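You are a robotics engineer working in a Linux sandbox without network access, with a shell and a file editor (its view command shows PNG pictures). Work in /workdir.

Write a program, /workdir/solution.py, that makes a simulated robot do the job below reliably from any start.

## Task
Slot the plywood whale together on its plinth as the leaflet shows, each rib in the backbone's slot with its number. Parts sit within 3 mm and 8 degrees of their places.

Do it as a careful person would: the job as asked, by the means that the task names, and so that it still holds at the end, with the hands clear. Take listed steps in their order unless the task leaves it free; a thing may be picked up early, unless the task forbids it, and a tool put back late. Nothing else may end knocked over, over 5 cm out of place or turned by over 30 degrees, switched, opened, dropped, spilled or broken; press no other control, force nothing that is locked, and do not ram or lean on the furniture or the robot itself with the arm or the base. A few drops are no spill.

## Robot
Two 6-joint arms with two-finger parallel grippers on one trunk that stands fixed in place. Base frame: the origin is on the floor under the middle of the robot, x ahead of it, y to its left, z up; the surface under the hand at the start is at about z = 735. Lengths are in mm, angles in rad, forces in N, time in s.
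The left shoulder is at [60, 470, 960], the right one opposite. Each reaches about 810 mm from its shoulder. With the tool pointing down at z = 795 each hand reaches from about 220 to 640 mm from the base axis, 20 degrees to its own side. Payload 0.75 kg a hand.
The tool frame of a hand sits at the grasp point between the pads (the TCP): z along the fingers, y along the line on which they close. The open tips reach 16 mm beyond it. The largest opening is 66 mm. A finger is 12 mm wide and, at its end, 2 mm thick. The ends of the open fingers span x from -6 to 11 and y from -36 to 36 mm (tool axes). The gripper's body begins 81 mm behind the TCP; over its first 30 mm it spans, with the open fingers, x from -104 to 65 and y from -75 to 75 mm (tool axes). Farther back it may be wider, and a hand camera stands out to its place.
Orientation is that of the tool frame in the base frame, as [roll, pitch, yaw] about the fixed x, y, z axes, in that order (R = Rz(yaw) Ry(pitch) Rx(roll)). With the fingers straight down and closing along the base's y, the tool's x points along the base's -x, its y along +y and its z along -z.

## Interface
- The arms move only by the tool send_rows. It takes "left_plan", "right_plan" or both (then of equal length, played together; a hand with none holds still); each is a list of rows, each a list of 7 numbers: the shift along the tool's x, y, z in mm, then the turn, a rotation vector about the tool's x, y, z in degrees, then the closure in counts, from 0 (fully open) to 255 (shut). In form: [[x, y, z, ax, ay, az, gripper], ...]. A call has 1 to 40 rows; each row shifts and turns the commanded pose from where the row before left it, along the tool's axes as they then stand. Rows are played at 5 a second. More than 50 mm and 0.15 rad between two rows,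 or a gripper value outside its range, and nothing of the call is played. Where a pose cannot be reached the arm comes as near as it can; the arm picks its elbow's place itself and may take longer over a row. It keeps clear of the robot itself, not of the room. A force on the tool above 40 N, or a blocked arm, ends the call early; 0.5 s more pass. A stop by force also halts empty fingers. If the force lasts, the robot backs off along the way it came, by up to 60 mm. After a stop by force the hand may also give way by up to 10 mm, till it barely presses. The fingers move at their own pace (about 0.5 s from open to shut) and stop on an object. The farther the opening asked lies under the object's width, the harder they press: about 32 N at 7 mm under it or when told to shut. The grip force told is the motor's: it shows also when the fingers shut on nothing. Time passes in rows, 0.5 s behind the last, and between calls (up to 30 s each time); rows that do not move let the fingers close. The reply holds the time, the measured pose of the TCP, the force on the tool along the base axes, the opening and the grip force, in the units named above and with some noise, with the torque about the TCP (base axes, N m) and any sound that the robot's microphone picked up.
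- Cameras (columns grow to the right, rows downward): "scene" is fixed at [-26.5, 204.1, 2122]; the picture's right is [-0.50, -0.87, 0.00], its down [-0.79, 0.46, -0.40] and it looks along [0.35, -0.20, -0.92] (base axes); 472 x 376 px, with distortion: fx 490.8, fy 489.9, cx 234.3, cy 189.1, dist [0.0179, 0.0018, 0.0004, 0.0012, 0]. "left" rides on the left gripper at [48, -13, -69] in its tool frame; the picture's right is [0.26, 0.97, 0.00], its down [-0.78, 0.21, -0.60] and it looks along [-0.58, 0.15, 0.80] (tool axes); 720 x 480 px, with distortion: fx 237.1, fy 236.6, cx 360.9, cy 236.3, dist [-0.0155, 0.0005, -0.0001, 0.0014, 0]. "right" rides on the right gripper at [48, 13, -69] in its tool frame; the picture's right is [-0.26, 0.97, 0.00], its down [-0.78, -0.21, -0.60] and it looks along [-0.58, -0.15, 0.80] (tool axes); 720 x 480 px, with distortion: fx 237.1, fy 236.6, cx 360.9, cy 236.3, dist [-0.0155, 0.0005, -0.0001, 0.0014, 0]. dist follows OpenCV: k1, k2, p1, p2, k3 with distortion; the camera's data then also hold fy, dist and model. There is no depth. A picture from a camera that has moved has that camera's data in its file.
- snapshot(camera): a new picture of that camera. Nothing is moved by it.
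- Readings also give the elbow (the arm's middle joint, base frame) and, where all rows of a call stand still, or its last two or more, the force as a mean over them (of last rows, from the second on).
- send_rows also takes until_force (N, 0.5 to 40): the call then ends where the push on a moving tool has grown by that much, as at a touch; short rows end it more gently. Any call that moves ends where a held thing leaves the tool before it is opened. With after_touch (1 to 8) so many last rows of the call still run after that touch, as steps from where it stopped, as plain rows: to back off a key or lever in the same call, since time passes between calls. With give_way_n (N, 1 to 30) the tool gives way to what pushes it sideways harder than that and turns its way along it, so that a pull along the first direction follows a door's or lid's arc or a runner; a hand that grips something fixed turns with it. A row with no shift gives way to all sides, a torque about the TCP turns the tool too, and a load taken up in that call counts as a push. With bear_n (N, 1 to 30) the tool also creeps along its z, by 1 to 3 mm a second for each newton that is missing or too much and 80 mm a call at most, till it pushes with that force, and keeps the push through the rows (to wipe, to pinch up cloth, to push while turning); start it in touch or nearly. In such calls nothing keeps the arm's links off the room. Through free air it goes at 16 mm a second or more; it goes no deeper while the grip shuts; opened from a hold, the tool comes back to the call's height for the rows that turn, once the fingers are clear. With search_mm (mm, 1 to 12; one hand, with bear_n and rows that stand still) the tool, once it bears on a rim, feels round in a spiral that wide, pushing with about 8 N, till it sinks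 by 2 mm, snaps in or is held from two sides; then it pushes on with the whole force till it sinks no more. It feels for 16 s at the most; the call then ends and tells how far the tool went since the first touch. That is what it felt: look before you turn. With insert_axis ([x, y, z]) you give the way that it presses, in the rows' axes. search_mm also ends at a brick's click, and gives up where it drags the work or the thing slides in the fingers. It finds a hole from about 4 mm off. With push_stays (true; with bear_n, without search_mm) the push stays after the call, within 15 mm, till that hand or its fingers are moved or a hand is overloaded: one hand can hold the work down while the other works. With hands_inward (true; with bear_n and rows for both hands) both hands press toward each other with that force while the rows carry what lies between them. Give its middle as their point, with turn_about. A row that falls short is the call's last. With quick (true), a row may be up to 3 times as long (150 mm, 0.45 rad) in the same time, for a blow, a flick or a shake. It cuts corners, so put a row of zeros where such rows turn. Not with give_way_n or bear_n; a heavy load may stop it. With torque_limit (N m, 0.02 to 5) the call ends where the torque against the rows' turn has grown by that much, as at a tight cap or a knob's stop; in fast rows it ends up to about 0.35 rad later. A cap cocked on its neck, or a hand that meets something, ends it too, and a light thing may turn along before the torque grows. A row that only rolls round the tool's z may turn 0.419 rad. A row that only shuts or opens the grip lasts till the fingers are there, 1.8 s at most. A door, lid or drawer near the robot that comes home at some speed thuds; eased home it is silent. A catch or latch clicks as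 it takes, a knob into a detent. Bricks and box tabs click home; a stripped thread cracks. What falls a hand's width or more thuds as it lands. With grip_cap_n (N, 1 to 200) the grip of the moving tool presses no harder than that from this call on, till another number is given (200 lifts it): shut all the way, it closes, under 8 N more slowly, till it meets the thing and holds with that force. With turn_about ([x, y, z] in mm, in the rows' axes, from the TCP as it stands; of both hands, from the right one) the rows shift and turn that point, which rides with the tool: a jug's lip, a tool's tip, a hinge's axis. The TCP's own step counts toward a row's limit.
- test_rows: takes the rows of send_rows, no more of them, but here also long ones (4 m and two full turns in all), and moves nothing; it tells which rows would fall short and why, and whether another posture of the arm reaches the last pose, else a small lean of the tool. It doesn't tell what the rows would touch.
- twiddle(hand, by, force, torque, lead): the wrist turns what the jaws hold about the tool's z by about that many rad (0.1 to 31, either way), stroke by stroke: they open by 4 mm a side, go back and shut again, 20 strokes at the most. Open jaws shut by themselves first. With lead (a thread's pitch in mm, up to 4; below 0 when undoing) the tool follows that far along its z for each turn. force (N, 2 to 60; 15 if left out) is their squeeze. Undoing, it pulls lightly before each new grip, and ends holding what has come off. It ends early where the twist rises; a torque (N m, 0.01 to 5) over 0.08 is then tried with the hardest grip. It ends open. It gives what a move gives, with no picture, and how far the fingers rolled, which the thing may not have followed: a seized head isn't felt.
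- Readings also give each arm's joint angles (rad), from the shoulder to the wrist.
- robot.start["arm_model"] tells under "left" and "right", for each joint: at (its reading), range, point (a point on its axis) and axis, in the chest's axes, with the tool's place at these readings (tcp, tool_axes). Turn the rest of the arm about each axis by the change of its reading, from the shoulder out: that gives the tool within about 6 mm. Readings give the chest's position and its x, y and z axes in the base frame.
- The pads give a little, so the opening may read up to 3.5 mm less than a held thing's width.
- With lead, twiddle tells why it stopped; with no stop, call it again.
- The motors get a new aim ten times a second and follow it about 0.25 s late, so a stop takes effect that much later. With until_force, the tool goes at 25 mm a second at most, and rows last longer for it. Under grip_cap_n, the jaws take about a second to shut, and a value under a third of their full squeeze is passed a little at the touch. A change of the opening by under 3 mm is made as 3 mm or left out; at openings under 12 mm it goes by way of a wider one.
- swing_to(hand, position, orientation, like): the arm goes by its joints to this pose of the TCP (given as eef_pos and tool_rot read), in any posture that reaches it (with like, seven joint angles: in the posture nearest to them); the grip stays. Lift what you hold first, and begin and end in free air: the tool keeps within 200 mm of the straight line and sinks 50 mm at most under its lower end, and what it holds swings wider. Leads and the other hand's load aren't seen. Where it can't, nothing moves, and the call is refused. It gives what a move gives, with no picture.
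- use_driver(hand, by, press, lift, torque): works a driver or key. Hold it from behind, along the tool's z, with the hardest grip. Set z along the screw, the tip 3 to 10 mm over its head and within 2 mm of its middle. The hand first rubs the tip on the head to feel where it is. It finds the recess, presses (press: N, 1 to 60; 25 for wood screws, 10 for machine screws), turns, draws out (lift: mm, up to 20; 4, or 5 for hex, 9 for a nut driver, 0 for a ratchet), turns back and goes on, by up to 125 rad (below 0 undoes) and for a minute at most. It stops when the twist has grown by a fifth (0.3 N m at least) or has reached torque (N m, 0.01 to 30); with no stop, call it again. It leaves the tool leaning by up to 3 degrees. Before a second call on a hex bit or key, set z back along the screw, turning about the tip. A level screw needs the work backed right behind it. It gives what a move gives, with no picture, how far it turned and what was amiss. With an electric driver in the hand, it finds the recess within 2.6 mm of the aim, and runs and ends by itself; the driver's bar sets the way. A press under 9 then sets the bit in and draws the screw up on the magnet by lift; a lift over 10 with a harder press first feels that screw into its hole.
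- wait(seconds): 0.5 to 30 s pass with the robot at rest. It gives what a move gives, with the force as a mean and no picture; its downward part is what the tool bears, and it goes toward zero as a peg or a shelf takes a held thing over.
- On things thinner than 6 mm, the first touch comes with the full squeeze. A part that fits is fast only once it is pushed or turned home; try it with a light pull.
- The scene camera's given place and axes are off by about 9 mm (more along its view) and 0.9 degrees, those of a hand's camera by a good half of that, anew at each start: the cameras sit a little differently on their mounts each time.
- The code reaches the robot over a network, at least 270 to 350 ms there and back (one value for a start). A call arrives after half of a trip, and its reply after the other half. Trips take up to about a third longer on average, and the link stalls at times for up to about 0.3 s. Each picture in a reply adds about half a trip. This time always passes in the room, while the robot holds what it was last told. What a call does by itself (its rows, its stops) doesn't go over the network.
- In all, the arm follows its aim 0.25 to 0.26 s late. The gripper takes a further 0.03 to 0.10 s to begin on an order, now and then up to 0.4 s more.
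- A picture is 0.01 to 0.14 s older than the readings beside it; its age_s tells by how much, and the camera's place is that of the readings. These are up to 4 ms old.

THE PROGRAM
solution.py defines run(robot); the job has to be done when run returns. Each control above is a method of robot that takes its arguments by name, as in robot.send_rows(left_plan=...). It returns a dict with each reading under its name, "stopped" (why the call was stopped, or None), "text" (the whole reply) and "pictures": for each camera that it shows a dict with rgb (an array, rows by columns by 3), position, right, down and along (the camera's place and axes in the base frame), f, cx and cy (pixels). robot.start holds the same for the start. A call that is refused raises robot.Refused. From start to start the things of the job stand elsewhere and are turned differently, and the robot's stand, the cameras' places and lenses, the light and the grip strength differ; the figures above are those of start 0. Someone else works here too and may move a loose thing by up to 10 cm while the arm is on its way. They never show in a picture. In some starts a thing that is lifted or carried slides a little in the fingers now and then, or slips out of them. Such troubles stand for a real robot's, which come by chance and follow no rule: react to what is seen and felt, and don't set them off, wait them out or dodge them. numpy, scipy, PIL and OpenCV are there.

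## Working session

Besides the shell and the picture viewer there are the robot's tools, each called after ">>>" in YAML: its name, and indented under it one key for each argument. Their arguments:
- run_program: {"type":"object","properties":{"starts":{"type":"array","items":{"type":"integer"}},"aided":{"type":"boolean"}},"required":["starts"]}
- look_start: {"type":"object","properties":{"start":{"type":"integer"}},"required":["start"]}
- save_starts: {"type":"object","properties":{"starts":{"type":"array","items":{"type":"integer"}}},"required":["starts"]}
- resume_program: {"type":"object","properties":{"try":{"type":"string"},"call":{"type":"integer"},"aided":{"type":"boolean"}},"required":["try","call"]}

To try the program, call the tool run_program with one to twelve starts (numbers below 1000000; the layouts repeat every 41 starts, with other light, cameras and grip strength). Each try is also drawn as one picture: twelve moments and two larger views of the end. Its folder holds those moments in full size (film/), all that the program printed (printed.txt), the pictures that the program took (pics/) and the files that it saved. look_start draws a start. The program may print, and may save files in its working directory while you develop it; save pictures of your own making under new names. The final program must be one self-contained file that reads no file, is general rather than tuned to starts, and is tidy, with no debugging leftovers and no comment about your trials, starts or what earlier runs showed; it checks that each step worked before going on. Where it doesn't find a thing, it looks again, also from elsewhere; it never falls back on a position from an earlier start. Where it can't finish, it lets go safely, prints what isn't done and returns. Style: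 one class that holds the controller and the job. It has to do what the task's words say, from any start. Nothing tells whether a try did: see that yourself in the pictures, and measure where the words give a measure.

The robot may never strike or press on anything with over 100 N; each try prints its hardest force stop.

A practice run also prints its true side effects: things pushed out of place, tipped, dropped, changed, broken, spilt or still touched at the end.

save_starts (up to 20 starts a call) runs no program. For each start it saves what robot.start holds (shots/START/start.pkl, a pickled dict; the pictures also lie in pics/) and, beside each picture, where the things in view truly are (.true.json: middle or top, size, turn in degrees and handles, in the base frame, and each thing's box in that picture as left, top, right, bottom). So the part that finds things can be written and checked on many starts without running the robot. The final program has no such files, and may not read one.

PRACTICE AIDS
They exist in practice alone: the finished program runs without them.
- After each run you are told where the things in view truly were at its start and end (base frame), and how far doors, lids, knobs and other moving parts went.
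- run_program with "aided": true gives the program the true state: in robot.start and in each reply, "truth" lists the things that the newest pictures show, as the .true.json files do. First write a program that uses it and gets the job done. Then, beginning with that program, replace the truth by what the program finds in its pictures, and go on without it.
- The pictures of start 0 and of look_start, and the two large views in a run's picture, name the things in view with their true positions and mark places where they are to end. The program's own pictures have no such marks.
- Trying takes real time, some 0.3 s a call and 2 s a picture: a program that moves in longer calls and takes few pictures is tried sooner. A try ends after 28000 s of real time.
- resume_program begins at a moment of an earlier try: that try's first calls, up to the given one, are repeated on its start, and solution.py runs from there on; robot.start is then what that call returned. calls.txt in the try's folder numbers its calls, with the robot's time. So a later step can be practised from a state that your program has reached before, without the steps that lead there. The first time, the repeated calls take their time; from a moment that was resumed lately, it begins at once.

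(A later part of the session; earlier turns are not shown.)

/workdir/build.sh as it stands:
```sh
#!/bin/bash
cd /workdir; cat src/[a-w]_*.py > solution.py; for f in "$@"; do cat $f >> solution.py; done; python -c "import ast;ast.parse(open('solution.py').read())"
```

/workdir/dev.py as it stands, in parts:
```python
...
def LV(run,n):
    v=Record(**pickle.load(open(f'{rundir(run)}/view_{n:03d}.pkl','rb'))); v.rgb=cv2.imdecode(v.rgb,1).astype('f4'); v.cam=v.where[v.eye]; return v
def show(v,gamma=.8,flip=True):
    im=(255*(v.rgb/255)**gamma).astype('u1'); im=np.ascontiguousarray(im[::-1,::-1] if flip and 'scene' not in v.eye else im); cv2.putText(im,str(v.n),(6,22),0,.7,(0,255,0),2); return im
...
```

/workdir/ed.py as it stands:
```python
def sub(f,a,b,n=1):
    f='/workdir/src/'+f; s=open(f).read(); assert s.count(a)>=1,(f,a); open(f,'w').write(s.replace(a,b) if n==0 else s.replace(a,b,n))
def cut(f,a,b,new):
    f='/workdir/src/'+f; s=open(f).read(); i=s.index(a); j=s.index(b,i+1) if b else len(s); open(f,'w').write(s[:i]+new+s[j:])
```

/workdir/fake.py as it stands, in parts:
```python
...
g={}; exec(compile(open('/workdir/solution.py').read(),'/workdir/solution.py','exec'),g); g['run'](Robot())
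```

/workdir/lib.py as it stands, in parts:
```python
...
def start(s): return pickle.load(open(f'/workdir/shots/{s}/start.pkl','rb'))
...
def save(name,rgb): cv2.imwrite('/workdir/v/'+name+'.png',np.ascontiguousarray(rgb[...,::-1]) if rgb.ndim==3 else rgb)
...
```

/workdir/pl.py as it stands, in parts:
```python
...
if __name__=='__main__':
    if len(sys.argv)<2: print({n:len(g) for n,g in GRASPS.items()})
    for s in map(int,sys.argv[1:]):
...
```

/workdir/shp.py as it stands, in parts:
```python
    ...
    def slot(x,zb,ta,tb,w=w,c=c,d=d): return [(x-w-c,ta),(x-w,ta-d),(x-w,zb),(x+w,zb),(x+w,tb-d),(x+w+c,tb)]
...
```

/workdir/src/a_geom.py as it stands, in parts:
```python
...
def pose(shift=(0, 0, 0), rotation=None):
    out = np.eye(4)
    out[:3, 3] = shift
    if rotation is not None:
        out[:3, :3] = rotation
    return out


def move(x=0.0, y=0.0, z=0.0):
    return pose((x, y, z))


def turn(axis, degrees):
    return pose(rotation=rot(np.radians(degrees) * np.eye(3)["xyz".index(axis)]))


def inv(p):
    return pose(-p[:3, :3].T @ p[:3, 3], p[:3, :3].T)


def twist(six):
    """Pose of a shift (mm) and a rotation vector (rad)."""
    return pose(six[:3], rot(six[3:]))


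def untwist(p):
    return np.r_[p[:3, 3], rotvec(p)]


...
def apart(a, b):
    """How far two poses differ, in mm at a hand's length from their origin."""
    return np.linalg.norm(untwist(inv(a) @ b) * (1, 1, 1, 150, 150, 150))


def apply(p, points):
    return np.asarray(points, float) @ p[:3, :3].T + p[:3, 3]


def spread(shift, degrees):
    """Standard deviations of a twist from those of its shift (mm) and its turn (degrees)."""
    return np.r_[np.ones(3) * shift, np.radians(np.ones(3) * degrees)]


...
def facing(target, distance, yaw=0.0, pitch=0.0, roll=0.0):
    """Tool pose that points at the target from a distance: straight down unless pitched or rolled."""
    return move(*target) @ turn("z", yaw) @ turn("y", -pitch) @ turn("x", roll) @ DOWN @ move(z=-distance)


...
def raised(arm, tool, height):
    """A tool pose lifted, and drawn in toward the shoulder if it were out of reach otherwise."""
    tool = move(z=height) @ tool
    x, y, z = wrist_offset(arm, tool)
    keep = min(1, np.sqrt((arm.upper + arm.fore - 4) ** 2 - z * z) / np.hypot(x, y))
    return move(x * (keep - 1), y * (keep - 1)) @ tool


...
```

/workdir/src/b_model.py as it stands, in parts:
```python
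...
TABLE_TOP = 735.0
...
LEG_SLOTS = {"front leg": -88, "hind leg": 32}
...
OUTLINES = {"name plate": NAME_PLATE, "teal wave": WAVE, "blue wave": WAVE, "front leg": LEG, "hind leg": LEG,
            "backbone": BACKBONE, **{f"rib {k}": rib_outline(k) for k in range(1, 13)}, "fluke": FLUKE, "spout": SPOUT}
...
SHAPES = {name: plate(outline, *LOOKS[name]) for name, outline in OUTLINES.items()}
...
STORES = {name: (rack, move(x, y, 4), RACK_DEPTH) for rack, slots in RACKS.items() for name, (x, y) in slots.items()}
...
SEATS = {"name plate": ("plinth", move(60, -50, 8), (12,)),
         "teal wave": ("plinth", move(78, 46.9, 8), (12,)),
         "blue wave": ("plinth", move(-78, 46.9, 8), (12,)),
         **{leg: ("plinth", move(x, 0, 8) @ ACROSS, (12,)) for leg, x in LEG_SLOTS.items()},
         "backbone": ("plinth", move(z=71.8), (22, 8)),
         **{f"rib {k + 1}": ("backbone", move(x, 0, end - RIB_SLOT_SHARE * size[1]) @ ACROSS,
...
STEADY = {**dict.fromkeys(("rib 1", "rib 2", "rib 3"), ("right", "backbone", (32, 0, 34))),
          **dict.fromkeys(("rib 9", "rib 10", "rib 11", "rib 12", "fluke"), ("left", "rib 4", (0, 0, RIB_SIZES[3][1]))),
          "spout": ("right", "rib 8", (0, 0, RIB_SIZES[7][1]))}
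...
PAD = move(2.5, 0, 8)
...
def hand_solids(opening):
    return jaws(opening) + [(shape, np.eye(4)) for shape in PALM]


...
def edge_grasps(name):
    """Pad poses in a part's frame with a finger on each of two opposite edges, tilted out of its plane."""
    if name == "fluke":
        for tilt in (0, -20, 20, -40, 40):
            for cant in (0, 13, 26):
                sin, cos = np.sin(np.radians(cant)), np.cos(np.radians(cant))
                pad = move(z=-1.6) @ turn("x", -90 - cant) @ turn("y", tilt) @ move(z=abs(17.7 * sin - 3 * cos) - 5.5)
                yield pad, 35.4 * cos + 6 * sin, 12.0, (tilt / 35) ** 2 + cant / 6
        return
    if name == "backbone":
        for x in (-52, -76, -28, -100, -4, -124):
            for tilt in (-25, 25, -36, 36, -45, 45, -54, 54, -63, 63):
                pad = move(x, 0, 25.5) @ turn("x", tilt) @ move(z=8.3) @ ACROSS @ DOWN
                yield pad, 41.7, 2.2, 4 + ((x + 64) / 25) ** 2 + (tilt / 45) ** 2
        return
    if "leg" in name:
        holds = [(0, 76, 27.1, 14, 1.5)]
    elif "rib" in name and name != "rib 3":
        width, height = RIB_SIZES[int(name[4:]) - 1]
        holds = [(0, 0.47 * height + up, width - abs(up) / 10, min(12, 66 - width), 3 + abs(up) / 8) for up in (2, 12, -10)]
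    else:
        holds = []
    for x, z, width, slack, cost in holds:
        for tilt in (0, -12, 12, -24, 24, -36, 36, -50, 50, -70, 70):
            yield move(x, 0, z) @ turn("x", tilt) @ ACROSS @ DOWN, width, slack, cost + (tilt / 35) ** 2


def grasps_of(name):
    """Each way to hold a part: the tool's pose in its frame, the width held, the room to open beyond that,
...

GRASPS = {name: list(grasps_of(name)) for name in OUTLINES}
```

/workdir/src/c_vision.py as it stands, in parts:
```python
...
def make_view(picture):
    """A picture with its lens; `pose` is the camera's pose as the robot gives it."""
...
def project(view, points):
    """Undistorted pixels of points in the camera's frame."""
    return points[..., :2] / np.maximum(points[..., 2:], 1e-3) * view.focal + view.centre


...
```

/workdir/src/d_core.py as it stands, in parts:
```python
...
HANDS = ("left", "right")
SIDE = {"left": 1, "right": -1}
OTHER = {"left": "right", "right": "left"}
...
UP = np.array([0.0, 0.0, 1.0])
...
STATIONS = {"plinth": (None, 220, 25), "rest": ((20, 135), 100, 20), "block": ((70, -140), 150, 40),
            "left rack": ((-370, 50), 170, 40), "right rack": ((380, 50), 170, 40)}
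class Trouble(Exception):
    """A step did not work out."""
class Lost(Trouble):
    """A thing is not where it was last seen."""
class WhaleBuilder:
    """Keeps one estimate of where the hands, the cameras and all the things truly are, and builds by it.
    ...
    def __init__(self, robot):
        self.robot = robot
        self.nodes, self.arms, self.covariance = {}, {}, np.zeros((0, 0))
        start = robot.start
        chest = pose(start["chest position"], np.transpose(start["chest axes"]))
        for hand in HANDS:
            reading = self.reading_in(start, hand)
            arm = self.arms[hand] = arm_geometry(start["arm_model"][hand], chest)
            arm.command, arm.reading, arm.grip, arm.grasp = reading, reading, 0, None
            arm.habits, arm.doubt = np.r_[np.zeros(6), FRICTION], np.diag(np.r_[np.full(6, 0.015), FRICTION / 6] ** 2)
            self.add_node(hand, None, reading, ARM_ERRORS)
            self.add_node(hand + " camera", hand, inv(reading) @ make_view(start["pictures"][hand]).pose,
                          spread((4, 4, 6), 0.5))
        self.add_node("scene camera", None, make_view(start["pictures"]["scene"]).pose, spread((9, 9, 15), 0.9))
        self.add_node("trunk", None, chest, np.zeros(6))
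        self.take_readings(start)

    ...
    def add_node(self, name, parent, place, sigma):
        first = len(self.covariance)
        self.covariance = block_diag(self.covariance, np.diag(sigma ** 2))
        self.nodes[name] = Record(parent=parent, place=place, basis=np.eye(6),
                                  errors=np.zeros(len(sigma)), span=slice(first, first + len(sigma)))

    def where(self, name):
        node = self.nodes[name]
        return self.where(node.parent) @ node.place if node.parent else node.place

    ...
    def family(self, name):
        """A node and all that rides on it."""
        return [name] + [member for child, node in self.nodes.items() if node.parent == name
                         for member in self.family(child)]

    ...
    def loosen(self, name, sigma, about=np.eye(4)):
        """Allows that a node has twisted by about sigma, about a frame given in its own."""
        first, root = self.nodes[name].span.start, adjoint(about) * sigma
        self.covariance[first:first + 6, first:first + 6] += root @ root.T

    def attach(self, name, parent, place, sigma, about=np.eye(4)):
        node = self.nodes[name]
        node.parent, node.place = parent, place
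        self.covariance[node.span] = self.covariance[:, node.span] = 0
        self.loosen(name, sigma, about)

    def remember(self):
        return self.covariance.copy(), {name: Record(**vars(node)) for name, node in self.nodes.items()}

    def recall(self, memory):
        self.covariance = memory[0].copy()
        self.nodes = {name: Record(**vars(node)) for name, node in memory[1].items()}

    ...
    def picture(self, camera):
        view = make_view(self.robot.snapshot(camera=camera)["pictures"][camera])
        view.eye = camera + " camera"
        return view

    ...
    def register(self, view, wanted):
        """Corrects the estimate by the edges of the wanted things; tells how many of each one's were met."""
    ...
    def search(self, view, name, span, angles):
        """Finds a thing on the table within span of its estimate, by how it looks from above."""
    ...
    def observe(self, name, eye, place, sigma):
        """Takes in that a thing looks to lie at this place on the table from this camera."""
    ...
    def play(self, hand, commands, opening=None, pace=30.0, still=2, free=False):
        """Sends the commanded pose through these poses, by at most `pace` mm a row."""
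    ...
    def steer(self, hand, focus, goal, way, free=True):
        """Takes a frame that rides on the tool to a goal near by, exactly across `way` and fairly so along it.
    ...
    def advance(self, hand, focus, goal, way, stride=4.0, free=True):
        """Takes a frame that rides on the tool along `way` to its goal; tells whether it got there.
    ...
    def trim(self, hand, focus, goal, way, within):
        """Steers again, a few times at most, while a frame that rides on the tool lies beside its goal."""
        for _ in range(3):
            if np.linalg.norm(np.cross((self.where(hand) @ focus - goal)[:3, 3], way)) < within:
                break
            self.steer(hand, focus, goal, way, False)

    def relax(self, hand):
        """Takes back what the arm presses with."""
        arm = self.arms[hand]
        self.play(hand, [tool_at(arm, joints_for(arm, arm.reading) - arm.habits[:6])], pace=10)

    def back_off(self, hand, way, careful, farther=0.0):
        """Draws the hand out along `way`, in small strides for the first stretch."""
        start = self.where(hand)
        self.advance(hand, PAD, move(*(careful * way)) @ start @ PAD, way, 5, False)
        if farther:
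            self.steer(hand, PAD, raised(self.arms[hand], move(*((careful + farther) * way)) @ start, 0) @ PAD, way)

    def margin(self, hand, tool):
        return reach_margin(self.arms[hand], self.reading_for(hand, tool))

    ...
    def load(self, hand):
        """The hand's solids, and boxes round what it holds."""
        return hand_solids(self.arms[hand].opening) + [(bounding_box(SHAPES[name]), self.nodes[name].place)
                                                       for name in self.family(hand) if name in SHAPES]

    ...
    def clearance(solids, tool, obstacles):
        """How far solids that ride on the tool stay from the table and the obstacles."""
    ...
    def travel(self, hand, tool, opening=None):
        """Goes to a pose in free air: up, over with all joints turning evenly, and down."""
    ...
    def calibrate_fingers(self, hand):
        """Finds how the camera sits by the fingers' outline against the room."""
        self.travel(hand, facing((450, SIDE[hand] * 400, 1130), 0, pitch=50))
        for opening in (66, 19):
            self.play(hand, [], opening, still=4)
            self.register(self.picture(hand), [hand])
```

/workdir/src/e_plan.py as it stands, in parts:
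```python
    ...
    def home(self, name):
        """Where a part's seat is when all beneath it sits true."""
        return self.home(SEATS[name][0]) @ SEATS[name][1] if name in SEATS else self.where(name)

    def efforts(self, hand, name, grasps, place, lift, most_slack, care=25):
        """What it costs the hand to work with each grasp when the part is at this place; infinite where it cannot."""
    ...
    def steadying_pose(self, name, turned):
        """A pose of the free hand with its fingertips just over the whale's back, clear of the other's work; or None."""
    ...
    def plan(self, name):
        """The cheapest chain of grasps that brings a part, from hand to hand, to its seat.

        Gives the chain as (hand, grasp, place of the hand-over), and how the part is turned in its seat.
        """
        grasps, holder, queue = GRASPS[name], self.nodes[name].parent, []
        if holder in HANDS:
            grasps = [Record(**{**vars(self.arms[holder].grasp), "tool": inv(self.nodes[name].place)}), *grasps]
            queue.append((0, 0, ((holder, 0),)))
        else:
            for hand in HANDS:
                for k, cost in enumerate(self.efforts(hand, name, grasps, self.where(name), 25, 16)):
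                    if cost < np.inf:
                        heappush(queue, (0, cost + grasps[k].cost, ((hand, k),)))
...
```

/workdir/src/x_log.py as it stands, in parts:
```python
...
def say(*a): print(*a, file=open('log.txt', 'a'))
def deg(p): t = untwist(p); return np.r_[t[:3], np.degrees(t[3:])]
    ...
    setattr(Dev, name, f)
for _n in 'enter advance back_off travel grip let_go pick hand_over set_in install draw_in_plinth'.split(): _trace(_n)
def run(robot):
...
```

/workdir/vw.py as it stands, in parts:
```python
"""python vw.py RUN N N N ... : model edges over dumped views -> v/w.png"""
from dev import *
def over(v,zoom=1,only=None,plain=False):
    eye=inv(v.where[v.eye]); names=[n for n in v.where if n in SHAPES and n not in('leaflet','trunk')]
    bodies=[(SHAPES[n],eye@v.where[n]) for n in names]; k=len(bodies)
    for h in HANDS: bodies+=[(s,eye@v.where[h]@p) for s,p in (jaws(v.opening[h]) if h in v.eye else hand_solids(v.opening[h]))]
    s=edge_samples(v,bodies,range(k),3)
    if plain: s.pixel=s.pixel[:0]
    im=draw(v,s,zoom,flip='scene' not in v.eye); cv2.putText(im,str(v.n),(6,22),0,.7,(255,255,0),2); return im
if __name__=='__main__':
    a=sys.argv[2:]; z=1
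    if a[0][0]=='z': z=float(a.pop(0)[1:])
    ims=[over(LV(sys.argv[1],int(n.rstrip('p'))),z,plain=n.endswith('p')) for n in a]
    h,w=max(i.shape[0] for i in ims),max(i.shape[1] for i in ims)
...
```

View /workdir/v/w.png

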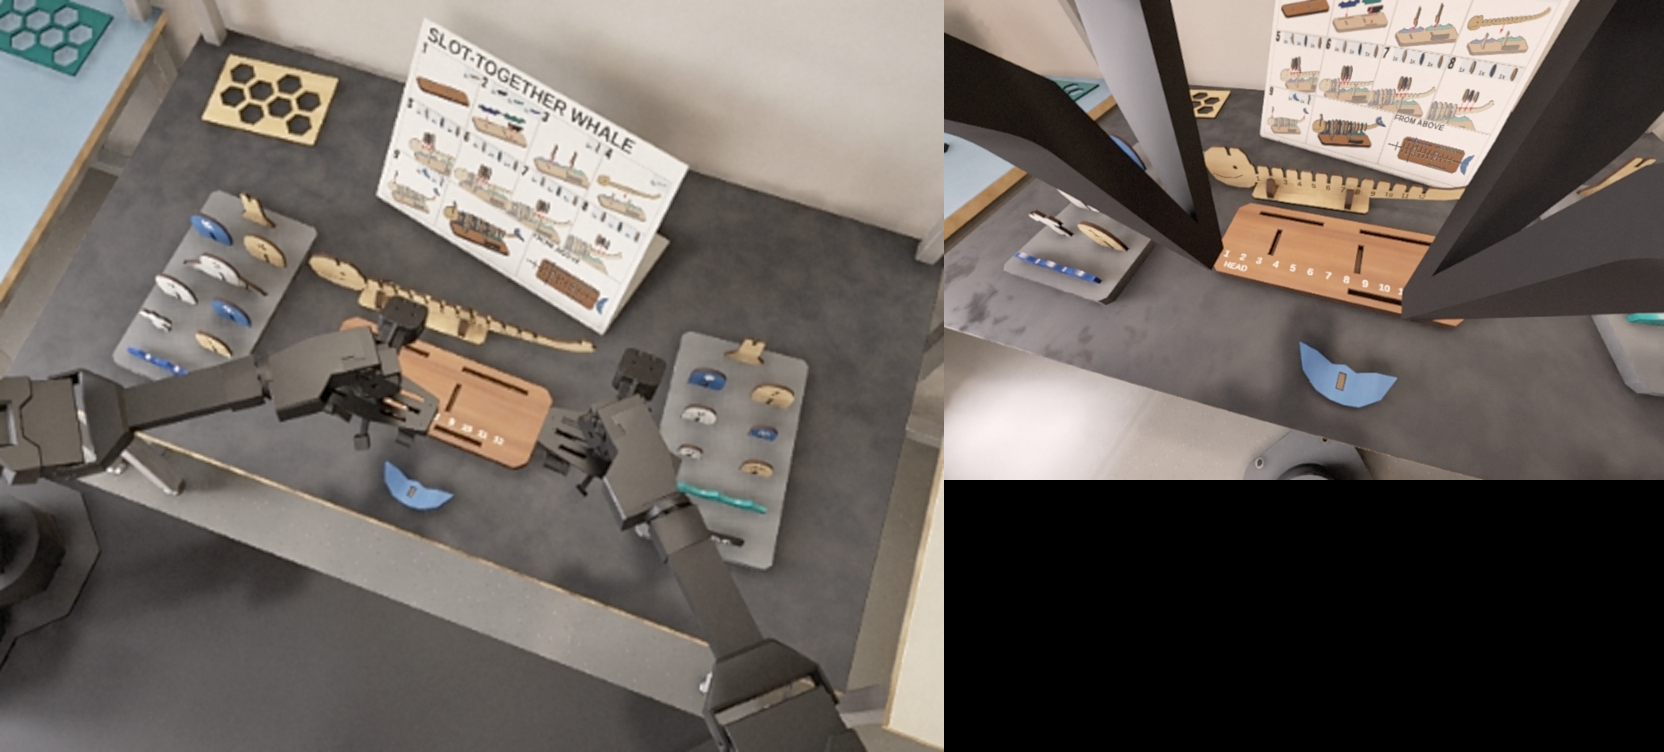

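```bash
cd /workdir && export OMP_NUM_THREADS=1 && cat > /tmp/t.py <<'EOF'
import sys; sys.path.insert(0,'/workdir')
from dev import *
v=make_view(start(11)['pictures']['scene'])
def hit(u,w,z):
    d=v.pose[:3,:3]@np.r_[(np.array([u,w])/2-v.centre)/v.focal,1]; return (v.pose[:3,3]+d*(z-v.pose[2,3])/d[2]).round()
for z in (735,800,852,900): print(z,'stand edge',hit(85,478,z),hit(690,690,z),'table edge',hit(150,443,z),hit(700,637,z))
print(start(11)['arm_model']['left'])
EOF
python /tmp/t.py; ls runs/019_start8/film | head; python vw.py 019_start8 269 272
```

```text
735 stand edge [191. 458. 735.] [ 220. -419.  735.] table edge [270. 397. 735.] [ 290. -412.  735.]
800 stand edge [184. 428. 800.] [ 211. -407.  800.] table edge [259. 369. 800.] [ 278. -401.  800.]
852 stand edge [178. 404. 852.] [ 204. -398.  852.] table edge [250. 348. 852.] [ 268. -392.  852.]
900 stand edge [172. 382. 900.] [ 198. -390.  900.] table edge [242. 328. 900.] [ 259. -384.  900.]
{'at': [0.95243, 0.50213, 0.0, 1.12556, 0.00279, 1.53257, 0.94736], 'range': [[-3.05433, 3.05433], [-1.81514, 1.22173], [0.0, 0.0], [0.03491, 3.10669], [-3.05433, 3.05433], [-1.8326, 2.19911], [-3.05433, 3.05433]], 'point': [[60.0, 470.0, -48.0], [60.0, 470.0, 0.0], [60.0, 470.0, 0.0], [174.0, 309.8, 234.3], [289.7, 147.1, 222.9], [347.6, 65.7, 217.3], [346.2, 67.1, 112.5]], 'axis': [[0.0, 0.0, -1.0], [0.8149, 0.5796, 0.0], [0.0, 0.0, 0.0], [0.8149, 0.5796, 0.0], [-0.5787, 0.8136, 0.0568], [0.8148, 0.5798, -0.0029], [0.0131, -0.0134, 0.9998]], 'slides': [False, False, False, False, False, False, False], 'tcp': [345.0, 68.4, 17.6], 'tool_axes': [[-0.9999, 0.0042, 0.0123], [0.0043, 0.9999, 0.0134], [-0.0123, 0.0134, -0.9998]]}
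00_0s.png
01_48s.png
02_147s.png
03_234s.png
04_384s.png
05_594s.png
06_922s.png
07_1137s.png
08_1399s.png
09_1734s.png
```

```bash
cd /workdir && export OMP_NUM_THREADS=1 && cat > /tmp/t.py <<'EOF'
import sys,json; sys.path.insert(0,'/workdir')
from dev import *
W=pickle.load(open('worlds.pkl','rb'))
for s in range(20):
    v=make_view(start(s)['pictures']['scene'])
    T=json.load(open(f'/workdir/shots/{s}/pics/000_scene.true.json'))['things']
    f=[t for t in (T if isinstance(T,list) else T.values()) if 'fluke' in str(t.get('name',''))]
    print(s,W[s]['block'][:2,3].round(),[ (t['name'],t.get('middle') or t.get('top')) for t in f], (inv(W[s]['plinth'])@W[s]['block'])[:2,3].round())
v=make_view(start(11)['pictures']['scene'])
def hit(u,w,z):
    d=v.pose[:3,:3]@np.r_[(np.array([u,w])/2-v.centre)/v.focal,1]; return (v.pose[:3,3]+d*(z-v.pose[2,3])/d[2]).round()
print(hit(415,490,758))
EOF
python /tmp/t.py
```

```text
0 [279. -79.] [] [  41. -143.]
1 [261.  22.] [] [  48. -229.]
2 [ 289. -145.] [] [ 105. -160.]
3 [328. -78.] [] [ 100. -143.]
4 [411. -22.] [] [  66. -125.]
5 [344. -11.] [] [  55. -157.]
6 [305. 116.] [] [-100. -143.]
7 [394.  73.] [] [  69. -128.]
8 [223. -62.] [] [  64. -163.]
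9 [368. -53.] [] [ 107. -137.]
10 [ 348. -127.] [] [  77. -138.]
11 [201. -47.] [] [ 120. -277.]
12 [395.   7.] [] [  63. -118.]
13 [ 306. -125.] [] [  27. -125.]
14 [283.  89.] [] [ -44. -131.]
15 [292. -74.] [] [ 165. -113.]
16 [324. -22.] [] [  91. -139.]
17 [370.   1.] [] [ 123. -154.]
18 [ 302. -166.] [] [ 170. -156.]
19 [ 280. -153.] [] [ 131. -167.]
[336.  15. 758.]
```

View /workdir/v/w.png

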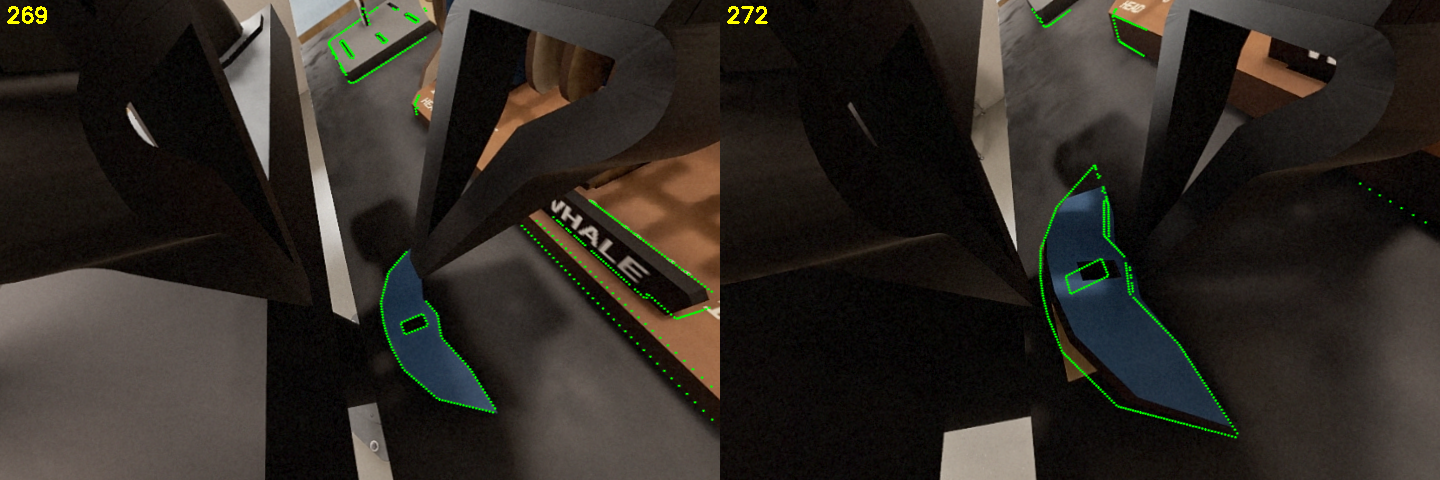

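```bash
cd /workdir && export OMP_NUM_THREADS=1 && cat > /tmp/t.py <<'EOF'
import sys,json; sys.path.insert(0,'/workdir')
from dev import *
v=LV('019_start8',269)
def ray(v,cam,u,w): return cam[:3,:3]@np.r_[(np.array([u,w])-v.centre)/v.focal,1]
print('cam',v.cam[:3,3])
for nm,pts in (('grey/black',[(267,305),(266,475)]),('black/floor',[(350,410),(360,478)]),('table edge',[(322,200),(385,420)])):
    for z in (735,800,852):
        print(nm,z,[(v.cam[:3,3]+(d:=ray(v,v.cam,719-u,479-w))*(z-v.cam[2,3])/d[2]).round() for u,w in pts])
ims=[]
for k in range(2,8):
    s=LV('019_start8',k)
    if 'scene' in s.eye: break
im=show(s); 
for z,c in ((852,(255,0,0)),(735,(0,255,0))):
  for x in (175,):
    P=project(s,apply(inv(v.where['scene camera']),[(x,-400,z),(x,400,z)])); cv2.line(im,tuple(P[0].astype(int)),tuple(P[1].astype(int)),c,1)
save('w',cv2.resize(im,None,fx=2,fy=2))
EOF
python /tmp/t.py
```

```text
cam [248.82 -96.67 917.02]
grey/black 735 [array([ 86.,  10., 735.]), array([  88., -118.,  735.])]
grey/black 800 [array([144., -28., 800.]), array([ 145., -111.,  800.])]
grey/black 852 [array([191., -59., 852.]), array([ 191., -104.,  852.])]
black/floor 735 [array([160., -94., 735.]), array([ 160., -129.,  735.])]
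black/floor 800 [array([192., -95., 800.]), array([ 192., -117.,  800.])]
black/floor 852 [array([217., -96., 852.]), array([ 217., -108.,  852.])]
table edge 735 [array([166., 115., 735.]), array([ 184., -104.,  735.])]
table edge 800 [array([195.,  39., 800.]), array([ 207., -101.,  800.])]
table edge 852 [array([219., -21., 852.]), array([226., -99., 852.])]
```

View /workdir/v/w.png

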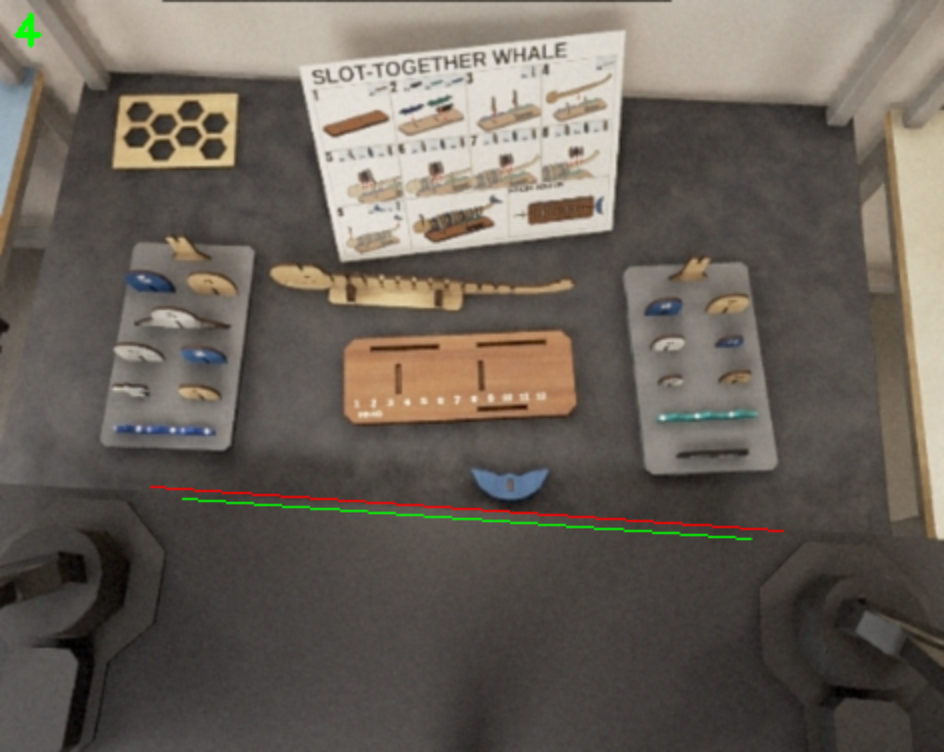

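```bash
cd /workdir && cp -r src old/src_024 && cat > /tmp/e2.py <<'EOF'
from ed import *
sub('b_model.py','for cant in (0, 13, 26):','for cant in (0, 13, 26, 36):')
sub('b_model.py','(tilt / 35) ** 2 + cant / 6','(tilt / 35) ** 2 + (cant / 12) ** 2')
sub('d_core.py','arm.command, arm.reading, arm.grip, arm.grasp = reading, reading, 0, None','arm.command, arm.reading, arm.grip, arm.grasp, arm.way_out = reading, reading, 0, None, None')
sub('d_core.py','''        self.nodes, self.arms, self.covariance = {}, {}, np.zeros((0, 0))
''','''        self.nodes, self.arms, self.covariance = {}, {}, np.zeros((0, 0))
        self.grasps = {name: list(grasps_of(name)) for name in SEATS}
''')
sub('b_model.py','''

GRASPS = {name: list(grasps_of(name)) for name in OUTLINES}''','')
sub('e_plan.py','GRASPS[name]','self.grasps[name]')
cut('d_core.py','    def back_off(self','    def margin(self','''    def back_off(self, hand, careful, farther=45):
        """Draws the hand out of its work, in small strides for the first stretch."""
        arm, start = self.arms[hand], self.where(hand)
        way, arm.way_out = arm.way_out, None
        self.relax(hand)
        self.advance(hand, PAD, move(*(careful * way)) @ start @ PAD, way, 5, False)
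        self.steer(hand, PAD, raised(arm, move(*((careful + farther) * way)) @ start, 0) @ PAD, way)

''')
EOF
python /tmp/e2.py && cat > src/f_job.py <<'EOF'

    # ------------------------------------------------------------ finding the kit

    @staticmethod
    def play_of(name):
        """How loosely a part sits in a slot."""
        if name == "fluke":
            return spread((1, 0.3, 1), (0.5, 2, 0.5))
        if name == "backbone":
            return spread((1, 0.2, 0.3), (0.7, 0.15, 0.15))
        return spread((0.3, 0.15, 0.2), (0.7, 0.4, 0.25))

    def carriers(self, name):
        """A thing and all that it stands on, down to the table or a hand."""
        parent = self.nodes[name].parent
        return [name] + (self.carriers(parent) if parent in SHAPES else [])

    def held_by(self, hand):
        return [name for name in self.family(hand) if name in SHAPES]

    def allow_for(self, name, size):
        """Allows that a thing has slid in the fingers, in its slot or over the table by about `size` mm."""
        node = self.nodes[name]
        if node.parent in HANDS:
            self.loosen(name, spread((1, 0.05, 1), (0.2, 2, 0.2)) * size, inv(node.place) @ PAD)
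        elif node.parent:
            self.loosen(name, spread(0.5, 0.4) * size)
        else:
            self.loosen(name, spread((1, 1, 0), (0, 0, 0.4)) * size)

    def look(self, hand, *names):
        """Corrects the estimate by a picture from a hand, and checks that these things are where it has them.

        Where one of them, or what it stands on, or the hand's load is not met as expected, a wider fit is tried.
        """
        keys = list(dict.fromkeys(key for name in (*names, *self.held_by(hand)) for key in self.carriers(name)))
        wanted = list(dict.fromkeys(member for key in keys for member in self.family(key)))
        for name in wanted:
            if self.nodes[name].parent:
                self.loosen(name, spread(0.05, 0.05))

        def share(samples, key):
            own = samples.names == key
            hits = samples.hit[own if own.sum() > 20 else np.isin(samples.names, self.family(key))]
            return (hits.sum() + 4) / (len(hits) + 6)

        view, before = self.picture(hand), self.remember()
        best = self.register(view, wanted)
        for size in (3, 10):
            doubtful = [key for key in keys if share(best, key) < 0.6]
            if not doubtful:
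                break
            kept = self.remember()
            self.recall(before)
            for key in doubtful:
                self.allow_for(key, size)
            again = self.register(view, wanted)
            if sum(share(again, key) - share(best, key) for key in keys) > 0.15:
                best = again
            else:
                self.recall(kept)
        for key in reversed(keys):
            if share(best, key) < 0.28 and key not in self.held_by(hand):
                self.recall(before)
                raise Lost(f"the {key} is not where it was")
        return best

    def park(self, hand):
        tool = facing((300, SIDE[hand] * 560, 1000), 0)
        if apart(self.where(hand), tool) > 50:
            self.travel(hand, tool)

    def view_from(self, hand, target, distance, yaw, pitch):
        tools = [facing(target, distance, yaw, pitch + more) for more in (0, 10, -10, 20, -20, 30)]
        self.park(OTHER[hand])
        self.travel(hand, next((tool for tool in tools if self.margin(hand, tool) > 0), tools[0]),
                    None if self.held_by(hand) else 66)

    def survey(self):
        """Finds the plinth, the racks and the rest of the kit from above, and then from near by."""
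        for hand in HANDS:
            self.calibrate_fingers(hand)
            self.park(hand)
        view = self.picture("scene")
        for name, (guess, span, angle) in STATIONS.items():
            place = self.where("plinth") @ move(*guess) if guess else move(460, 20, TABLE_TOP) @ turn("z", -90)
            self.add_node(name, None, place, spread((span, span, 0), (0, 0, angle)))
            for part, (store, spot, _) in STORES.items():
                if store == name:
                    self.add_node(part, name, spot, self.play_of(part))
            score, place = self.search(view, name, span, np.arange(-angle, angle + 1, 5))
            self.observe(name, view.eye, place, spread(4, 2))
            say('found', name, round(score, 2), deg(place))
        self.add_node("leaflet", None, self.where("rest") @ move(0, 28), np.zeros(6))
        for hand in HANDS:
            side = SIDE[hand]
            for distance, yaw, pitch in ((170, -30, 20), (130, -60, 15), (130, -90, 30), (130, 0, 30)):
                self.view_from(hand, apply(self.where("plinth"), (-side * 70, 0, 20)), distance, side * yaw, pitch)
                self.look(hand, "plinth")
            self.view_from(hand, apply(self.where(hand + " rack"), (0, 0, 30)), 170, 0, 5)
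            self.look(hand, hand + " rack")

    def survey_again(self):
        """Looks from above whether anything on the table has been moved."""
        for hand in HANDS:
            self.park(hand)
        view = self.picture("scene")
        for name in STATIONS:
            if any(member not in ("block",) for member in self.family(name)):
                score, place = self.search(view, name, 130, np.arange(-45, 46, 5))
                say('found again', name, round(score, 2), deg(inv(self.where(name)) @ place))
                if score > 0.5 and apart(self.where(name), place) > 12:
                    self.attach(name, None, place, spread((100, 100, 0), (0, 0, 20)))
                    self.observe(name, view.eye, place, spread(4, 2))
                else:
                    self.allow_for(name, 4)

    # ------------------------------------------------------------ handling a part

    def holds(self, hand):
        arm = self.arms[hand]
        return arm.grasp is not None and -max(3, arm.grasp.width / 6) < arm.opening - arm.grasp.width < 3

    def roomy_opening(self, hand, name, grasp, tool):
        """An opening that leaves the fingers about as far from a part as from its neighbours."""
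        obstacles = self.obstacles(hand, [name])
        extras = [extra for extra in (18, 14, 11, 8) if extra <= grasp.slack
                  and self.clearance(hand_solids(grasp.width + extra), tool, obstacles) > extra / 3]
        return grasp.width + max(extras, default=min(grasp.slack, 7))

    def grip(self, hand, name, grasp, way):
        """Comes in along `way`, looking, and shuts the fingers on a part; checks that they have it."""
        def goal(back):
            return move(*(-back * way)) @ self.where(name) @ grasp.tool @ PAD

        arm = self.arms[hand]
        arm.way_out = -way
        for back, stride in ((30, 15), (14, 7), (5, 4), (0, 3)):
            self.look(hand, name)
            if not self.advance(hand, PAD, goal(back), way, stride, back > 10):
                raise Trouble(f"the fingers do not get to the {name}")
        self.trim(hand, PAD, goal(0), way, 1.2)
        say('   grip miss', deg(inv(goal(0)) @ self.where(hand) @ PAD))
        arm.grasp = grasp
        self.play(hand, [], 0, still=3)
        if not self.holds(hand):
            raise Trouble(f"the fingers have missed the {name}")
        place = PAD @ twist(untwist(inv(self.where(hand) @ PAD) @ goal(0)) * (1, 0, 1, 0, 1, 0)) @ inv(grasp.tool @ PAD)
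        sigma = spread((1, 0.25, 1), (0.6, 2, 0.5)) if grasp.width < 7 else spread((1, 0.7, 1), (2.5, 2, 2))
        self.attach(name, hand, place, sigma, inv(place) @ PAD)

    def let_go(self, hand, name):
        """Opens the fingers and draws the hand out."""
        arm = self.arms[hand]
        grasp, arm.grasp = arm.grasp, None
        if grasp.axial:
            arm.way_out = -self.where(hand)[:3, 2]
        self.relax(hand)
        self.play(hand, [], self.roomy_opening(hand, name, grasp, self.where(hand)), still=3)
        self.back_off(hand, 26)

    def reach_for(self, hand, name, grasp):
        tool = self.where(name) @ grasp.tool
        way = tool[:3, 2] if grasp.axial else -UP
        self.park(OTHER[hand])
        self.travel(hand, raised(self.arms[hand], move(*(-85 * way)) @ tool, 0), self.roomy_opening(hand, name, grasp, tool))
        self.grip(hand, name, grasp, way)
        self.arms[hand].way_out = UP

    def pick(self, hand, name, grasp):
        station = self.carriers(name)[-1]
        self.reach_for(hand, name, grasp)
        self.allow_for(station, 0.5)
        self.back_off(hand, 8 + (SEATS[name][2][0] if station == "plinth" else STORES[name][2]), 50)
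        self.check_load(hand, name, station)

    def check_load(self, hand, name, *others):
        if not self.holds(hand):
            raise Trouble(f"the {name} has slipped out of the fingers")
        self.look(hand, *others)
        say('   in hand', deg(inv(PAD) @ self.nodes[name].place @ self.arms[hand].grasp.tool @ PAD))

    def hand_over(self, hand, name, grasp, place):
        """Passes a part to this hand from the other, at a place in the air."""
        giver = OTHER[hand]
        self.park(hand)
        self.travel(giver, place @ inv(self.nodes[name].place))
        self.check_load(giver, name)
        tool = self.where(name) @ grasp.tool
        self.travel(hand, tool @ move(z=-60), grasp.width + min(grasp.slack, 12))
        self.grip(hand, name, grasp, tool[:3, 2])
        self.arms[hand].way_out, self.arms[giver].way_out = None, -self.where(giver)[:3, 2]
        self.let_go(giver, name)
        self.park(giver)
        self.allow_for(name, 1)
        self.check_load(hand, name)

    def steady(self, name, turned):
        """Sets the free hand's fingertips on the whale's back where a part might tip it."""
        hand, support, _ = STEADY[name]
        tool = None if self.held_by(hand) else self.steadying_pose(name, turned)
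        say('   steadying', tool is not None)
        if tool is not None:
            tips = inv(self.where(support)) @ tool @ PAD
            self.travel(hand, raised(self.arms[hand], tool, 60), 0)
            self.arms[hand].way_out = UP
            for height, stride in ((14, 12), (0, 4)):
                self.look(hand, support)
                self.advance(hand, PAD, move(z=height) @ self.where(support) @ tips, -UP, stride, height > 0)
            say('   steady miss', deg(inv(self.where(support) @ tips) @ self.where(hand) @ PAD))
        return tool is not None

    def touched(self, name):
        """Allows for what a part in the fingers, and the work that it has met, may have given."""
        self.allow_for(name, 0.6)
        self.allow_for("plinth", 0.4)
        if name == "backbone" or SEATS[name][0] == "backbone":
            for member in ("backbone", *LEG_SLOTS):
                if self.nodes[member].parent == "plinth":
                    self.loosen(member, self.play_of(member))
        if SEATS[name][0] == "backbone":
            self.loosen("backbone", spread(0, (0, 1, 0)), move(np.clip(SEATS[name][1][0, 3], *LEG_SLOTS.values())))

    def lower(self, hand, name, turned):
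        """Takes a held part through the mouths of its slots to just over its seat; tells whether it got there."""
        parent, _, gates = SEATS[name]
        for height in (*[gate + 4 for gate in gates], max(gates[-1] - 7, 1), 1):
            for _ in range(2):
                above = self.where(name)[2, 3] - self.seat(name)[2, 3]
                if above < height + 1.5:
                    break
                free = height > gates[0]
                seat = self.seat(name) if above > gates[-1] - 3 else self.home(name)
                self.advance(hand, self.nodes[name].place, move(z=height) @ seat @ turned, -UP, 6 if free else 3.5, free)
                if not free:
                    self.touched(name)
                self.check_load(hand, name, parent)
                say('   at', round(height), deg(inv(move(z=height) @ self.seat(name) @ turned) @ self.where(name)),
                    'seat off', (self.seat(name) - self.home(name))[:3, 3])
            if self.where(name)[2, 3] - self.seat(name)[2, 3] > height + 3:
                return False
        return True

    def set_in(self, hand, name, turned):
        """Lowers a part into its seat, anew each time that it catches, and lets go."""
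        def goal(height):
            return move(z=height) @ self.seat(name) @ turned

        arm, (parent, spot, gates) = self.arms[hand], SEATS[name]
        steadied = name in STEADY and self.steady(name, turned)
        if not steadied:
            self.park(OTHER[hand])
        self.travel(hand, raised(arm, goal(gates[0]) @ inv(self.nodes[name].place), 70))
        for _ in range(4):
            arm.way_out = UP
            self.check_load(hand, name, parent)
            self.advance(hand, self.nodes[name].place, goal(gates[0] + 18), -UP, 14)
            self.check_load(hand, name, parent)
            if self.lower(hand, name, turned):
                break
            self.back_off(hand, goal(gates[0] + 8)[2, 3] - self.where(name)[2, 3], 20)
            self.touched(name)
        else:
            raise Trouble(f"the {name} does not go into its seat")
        self.attach(name, parent, spot @ turned, self.play_of(name) * 2)
        self.let_go(hand, name)
        if steadied:
            self.back_off(OTHER[hand], 5, 55)
        self.loosen(name, spread((0, 0, 2), (0, 1.5, 0)))
        self.look(hand, name)
        say('   placed', deg(inv(spot @ turned) @ self.nodes[name].place), 'backbone', deg(inv(self.seat('backbone')) @ self.where('backbone')))

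    def draw_in_plinth(self):
        """Slides the plinth a little toward the robot, by the name plate that stands in it."""
        name = "name plate"
        place, grasps = self.nodes[name].place, self.grasps[name]
        costs = {hand: self.efforts(hand, name, grasps, self.where(name), 0, 8) for hand in HANDS}
        _, hand, k = min((cost + grasp.cost, hand, k) for hand in HANDS for k, (cost, grasp) in enumerate(zip(costs[hand], grasps)))
        self.reach_for(hand, name, grasps[k])
        self.attach(name, "plinth", place, self.play_of(name))
        start, inward = self.where(hand), -self.where("plinth")[:3, 1]
        for stride in range(1, 7):
            self.steer(hand, PAD, move(*(inward * 5 * stride)) @ start @ PAD, inward, False)
        self.nodes["plinth"].place = move(*(self.where(hand) - start)[:2, 3]) @ self.where("plinth")
        self.allow_for("plinth", 5)
        self.let_go(hand, name)
        self.look(hand, name)

    # ------------------------------------------------------------ the job

    def seated(self, name):
        parent, spot, _ = SEATS[name]
        node = self.nodes[name]
        return node.parent == parent and node.place[2, 3] - spot[2, 3] < 2.2

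    def install(self, name):
        chain, turned = self.plan(name)
        say('=====', name, [(h, deg(g.tool @ PAD), g.width) for h, g, _ in chain])
        for _, grasp, _ in chain:
            grasp.cost += 2
        if self.nodes[name].parent not in HANDS:
            self.pick(chain[0][0], name, chain[0][1])
        for hand, grasp, place in chain[1:]:
            self.hand_over(hand, name, grasp, place)
        self.set_in(chain[-1][0], name, turned)

    def recover(self, name):
        """Gets the hands clear after a step that failed, and finds out anew where things are."""
        for hand, arm in self.arms.items():
            if not (self.held_by(hand) and self.holds(hand)):
                if self.held_by(hand):
                    self.attach(name, *STORES[name][:2], self.play_of(name))
                if arm.grasp is not None:
                    self.play(hand, [], arm.grasp.width + min(arm.grasp.slack, 8), still=3)
                arm.grasp = None
            if arm.way_out is not None:
                self.back_off(hand, 30, 50)
        self.survey_again()

    def build(self):
        self.survey()
        for name in SEATS:
            for _ in range(3):
                try:
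                    self.install(name)
                except Trouble as trouble:
                    print(trouble)
                    self.recover(name)
                if self.seated(name):
                    break
                say('!! NOT SEATED', name)
            else:
                raise Trouble(f"the {name} is not in its seat")
            if name == "name plate" and self.where("plinth")[0, 3] > 480:
                self.draw_in_plinth()
        for hand in HANDS:
            self.park(hand)


def run(robot):
    WhaleBuilder(robot).build()
EOF
sed -i "s/for _n in 'enter advance back_off travel grip let_go pick hand_over set_in install draw_in_plinth'/for _n in 'advance back_off travel grip let_go pick hand_over steady set_in install draw_in_plinth recover'/" src/x_log.py; sed -i 's/GRASPS.items()/b.grasps.items()/' pl.py
export OMP_NUM_THREADS=1; ./build.sh src/x_log.py && timeout 500 python fake.py 0; tail -5 /tmp/fk/log.txt | cut -c1-200
```

```text
EXC Lost('the plinth is not where it was')
                ~~~~~~~~~~~~^^^^^^^^^
  File "/workdir/solution.py", line 1324, in look
    raise Lost(f"the {key} is not where it was")
Lost: the plinth is not where it was
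```

```bash
cd /workdir && cat > fake.py <<'EOF'
"""Offline smoke test: a robot that follows its rows exactly; looks run on start pictures but change nothing."""
import pickle,sys,os,numpy as np
from scipy.spatial.transform import Rotation as R
os.makedirs('/tmp/fk',exist_ok=True); os.chdir('/tmp/fk'); os.system('rm -f /tmp/fk/*')
S=int(sys.argv[1]); st=pickle.load(open(f'/workdir/shots/{S}/start.pkl','rb')); W=pickle.load(open('/workdir/worlds.pkl','rb'))[S]
class Robot:
    Refused=Exception; start=st
    def __init__(s): s.r=dict(st); s.r.update(stopped=None,text=''); s.n=0
    def send_rows(s,left_plan=None,right_plan=None,**k):
        s.n+=1
        for h,pl in(('left',left_plan),('right',right_plan)):
            for row in pl or []:
                assert np.linalg.norm(row[:3])<=50 and np.linalg.norm(row[3:6])<=8.59 and len(pl)<=40
                Q=R.from_euler('xyz',s.r[h+'_tool_rot']); s.r[h+'_eef_pos']=s.r[h+'_eef_pos']+Q.apply(row[:3]); s.r[h+'_tool_rot']=(Q*R.from_rotvec(row[3:6],degrees=True)).as_euler('xyz')
                g=B[0].arms[h].grasp; s.r[h+'_opening']=max(float(np.interp(-row[6],[-255,-225,-180,-120,-60,0],[0,8,18.9,34.9,49.9,65.9])),g.width-1 if g else 0)
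        return dict(s.r)
    def snapshot(s,camera): return dict(pictures={camera:st['pictures'][camera]})
g={}; exec(compile(open('/workdir/solution.py').read(),'/workdir/solution.py','exec'),g); B=[]
WB=g['WhaleBuilder']
def survey(self):
    B.append(self)
    for n,p in W.items(): self.add_node(n,None,g['level'](W['rest']@g['move'](0,28) if n=='leaflet' else p,735),np.zeros(6))
    for part,(store,spot,_) in g['STORES'].items(): self.add_node(part,store,spot,np.zeros(6))
WB.survey=survey; looks=[0]
def look(self,*a): looks[0]+=1
g['Dev'].look=look; g['FRICTION']*=0.01; g['learn_habits']=lambda *a:None
r=Robot(); g['run'](r); print('calls',r.n,'looks',looks)
EOF
export OMP_NUM_THREADS=1; (timeout 550 python fake.py 12; grep -c . /tmp/fk/log.txt; grep "!!\|steadying" /tmp/fk/log.txt | sort | uniq -c;  tail -8 /tmp/fk/log.txt | cut -c1-200)
```

```text
no hand can bring the fluke to its seat
calls 1191 looks [268]
1992
      9    steadying True
      1 !! NOT SEATED fluke
      1 !! TROUBLE in install Trouble no hand can bring the fluke to its seat
 > advance right 5
r t 0.0 at [553.1  17.  880.4] lag [0 0 0 0 0 0] sag [0 0 0 0 0 0] F [0.2, -0.3, 0.2] op 0.0  ['']
r t 0.0 at [553.1  17.1 935.6] lag [0 0 0 0 0 0] sag [0 0 0 0 0 0] F [0.2, -0.3, 0.2] op 0.0  ['']
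   placed [0. 0. 0. 0. 0. 0.] backbone [0. 0. 0. 0. 0. 0.]
 > travel left
l t 0.0 at [ 300.  560. 1000.] lag [0 0 0 0 0 0] sag [0 0 0 0 0 0] F [-0.6, 0.0, -0.3] op 23.966666666666665  ['']
 > travel right
r t 0.0 at [ 300. -560. 1000.] lag [0 0 0 0 0 0] sag [0 0 0 0 0 0] F [0.2, -0.3, 0.2] op 0.0  ['']
```

```bash
cd /workdir && cat > /tmp/e3.py <<'EOF'
from ed import *
sub('b_model.py','for cant in (0, 13, 26, 36):','for cant in (0, -13, 13, -26, 26, 36):')
sub('b_model.py','move(z=abs(17.7 * sin - 3 * cos) - 5.5)','move(z=abs(17.7 * abs(sin) - 3 * cos) - 5.5)')
sub('b_model.py','yield pad, 35.4 * cos + 6 * sin,','yield pad, 35.4 * cos + 6 * abs(sin),')
sub('f_job.py','''        for stride in range(1, 7):
            self.steer(hand, PAD, move(*(inward * 5 * stride)) @ start @ PAD, inward, False)
''','''        room = (self.where("block") - self.where("plinth"))[:3, 3] @ inward - 102
        for way in np.linspace(0, np.clip(room, 5, 30), 7)[1:]:
            self.steer(hand, PAD, move(*(inward * way)) @ start @ PAD, inward, False)
''')
EOF
python /tmp/e3.py; export OMP_NUM_THREADS=1; ./build.sh src/x_log.py; (timeout 550 python fake.py 12; grep "!!\|steadying" /tmp/fk/log.txt | sort | uniq -c; grep "===== fluke" /tmp/fk/log.txt)
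```

```text
calls 1269 looks [286]
      9    steadying True
===== fluke [('right', array([  0.  ,  -4.33,  -2.6 ,  -0.  , 112.05, 140.87]), np.float64(35.84240661946052))]
```

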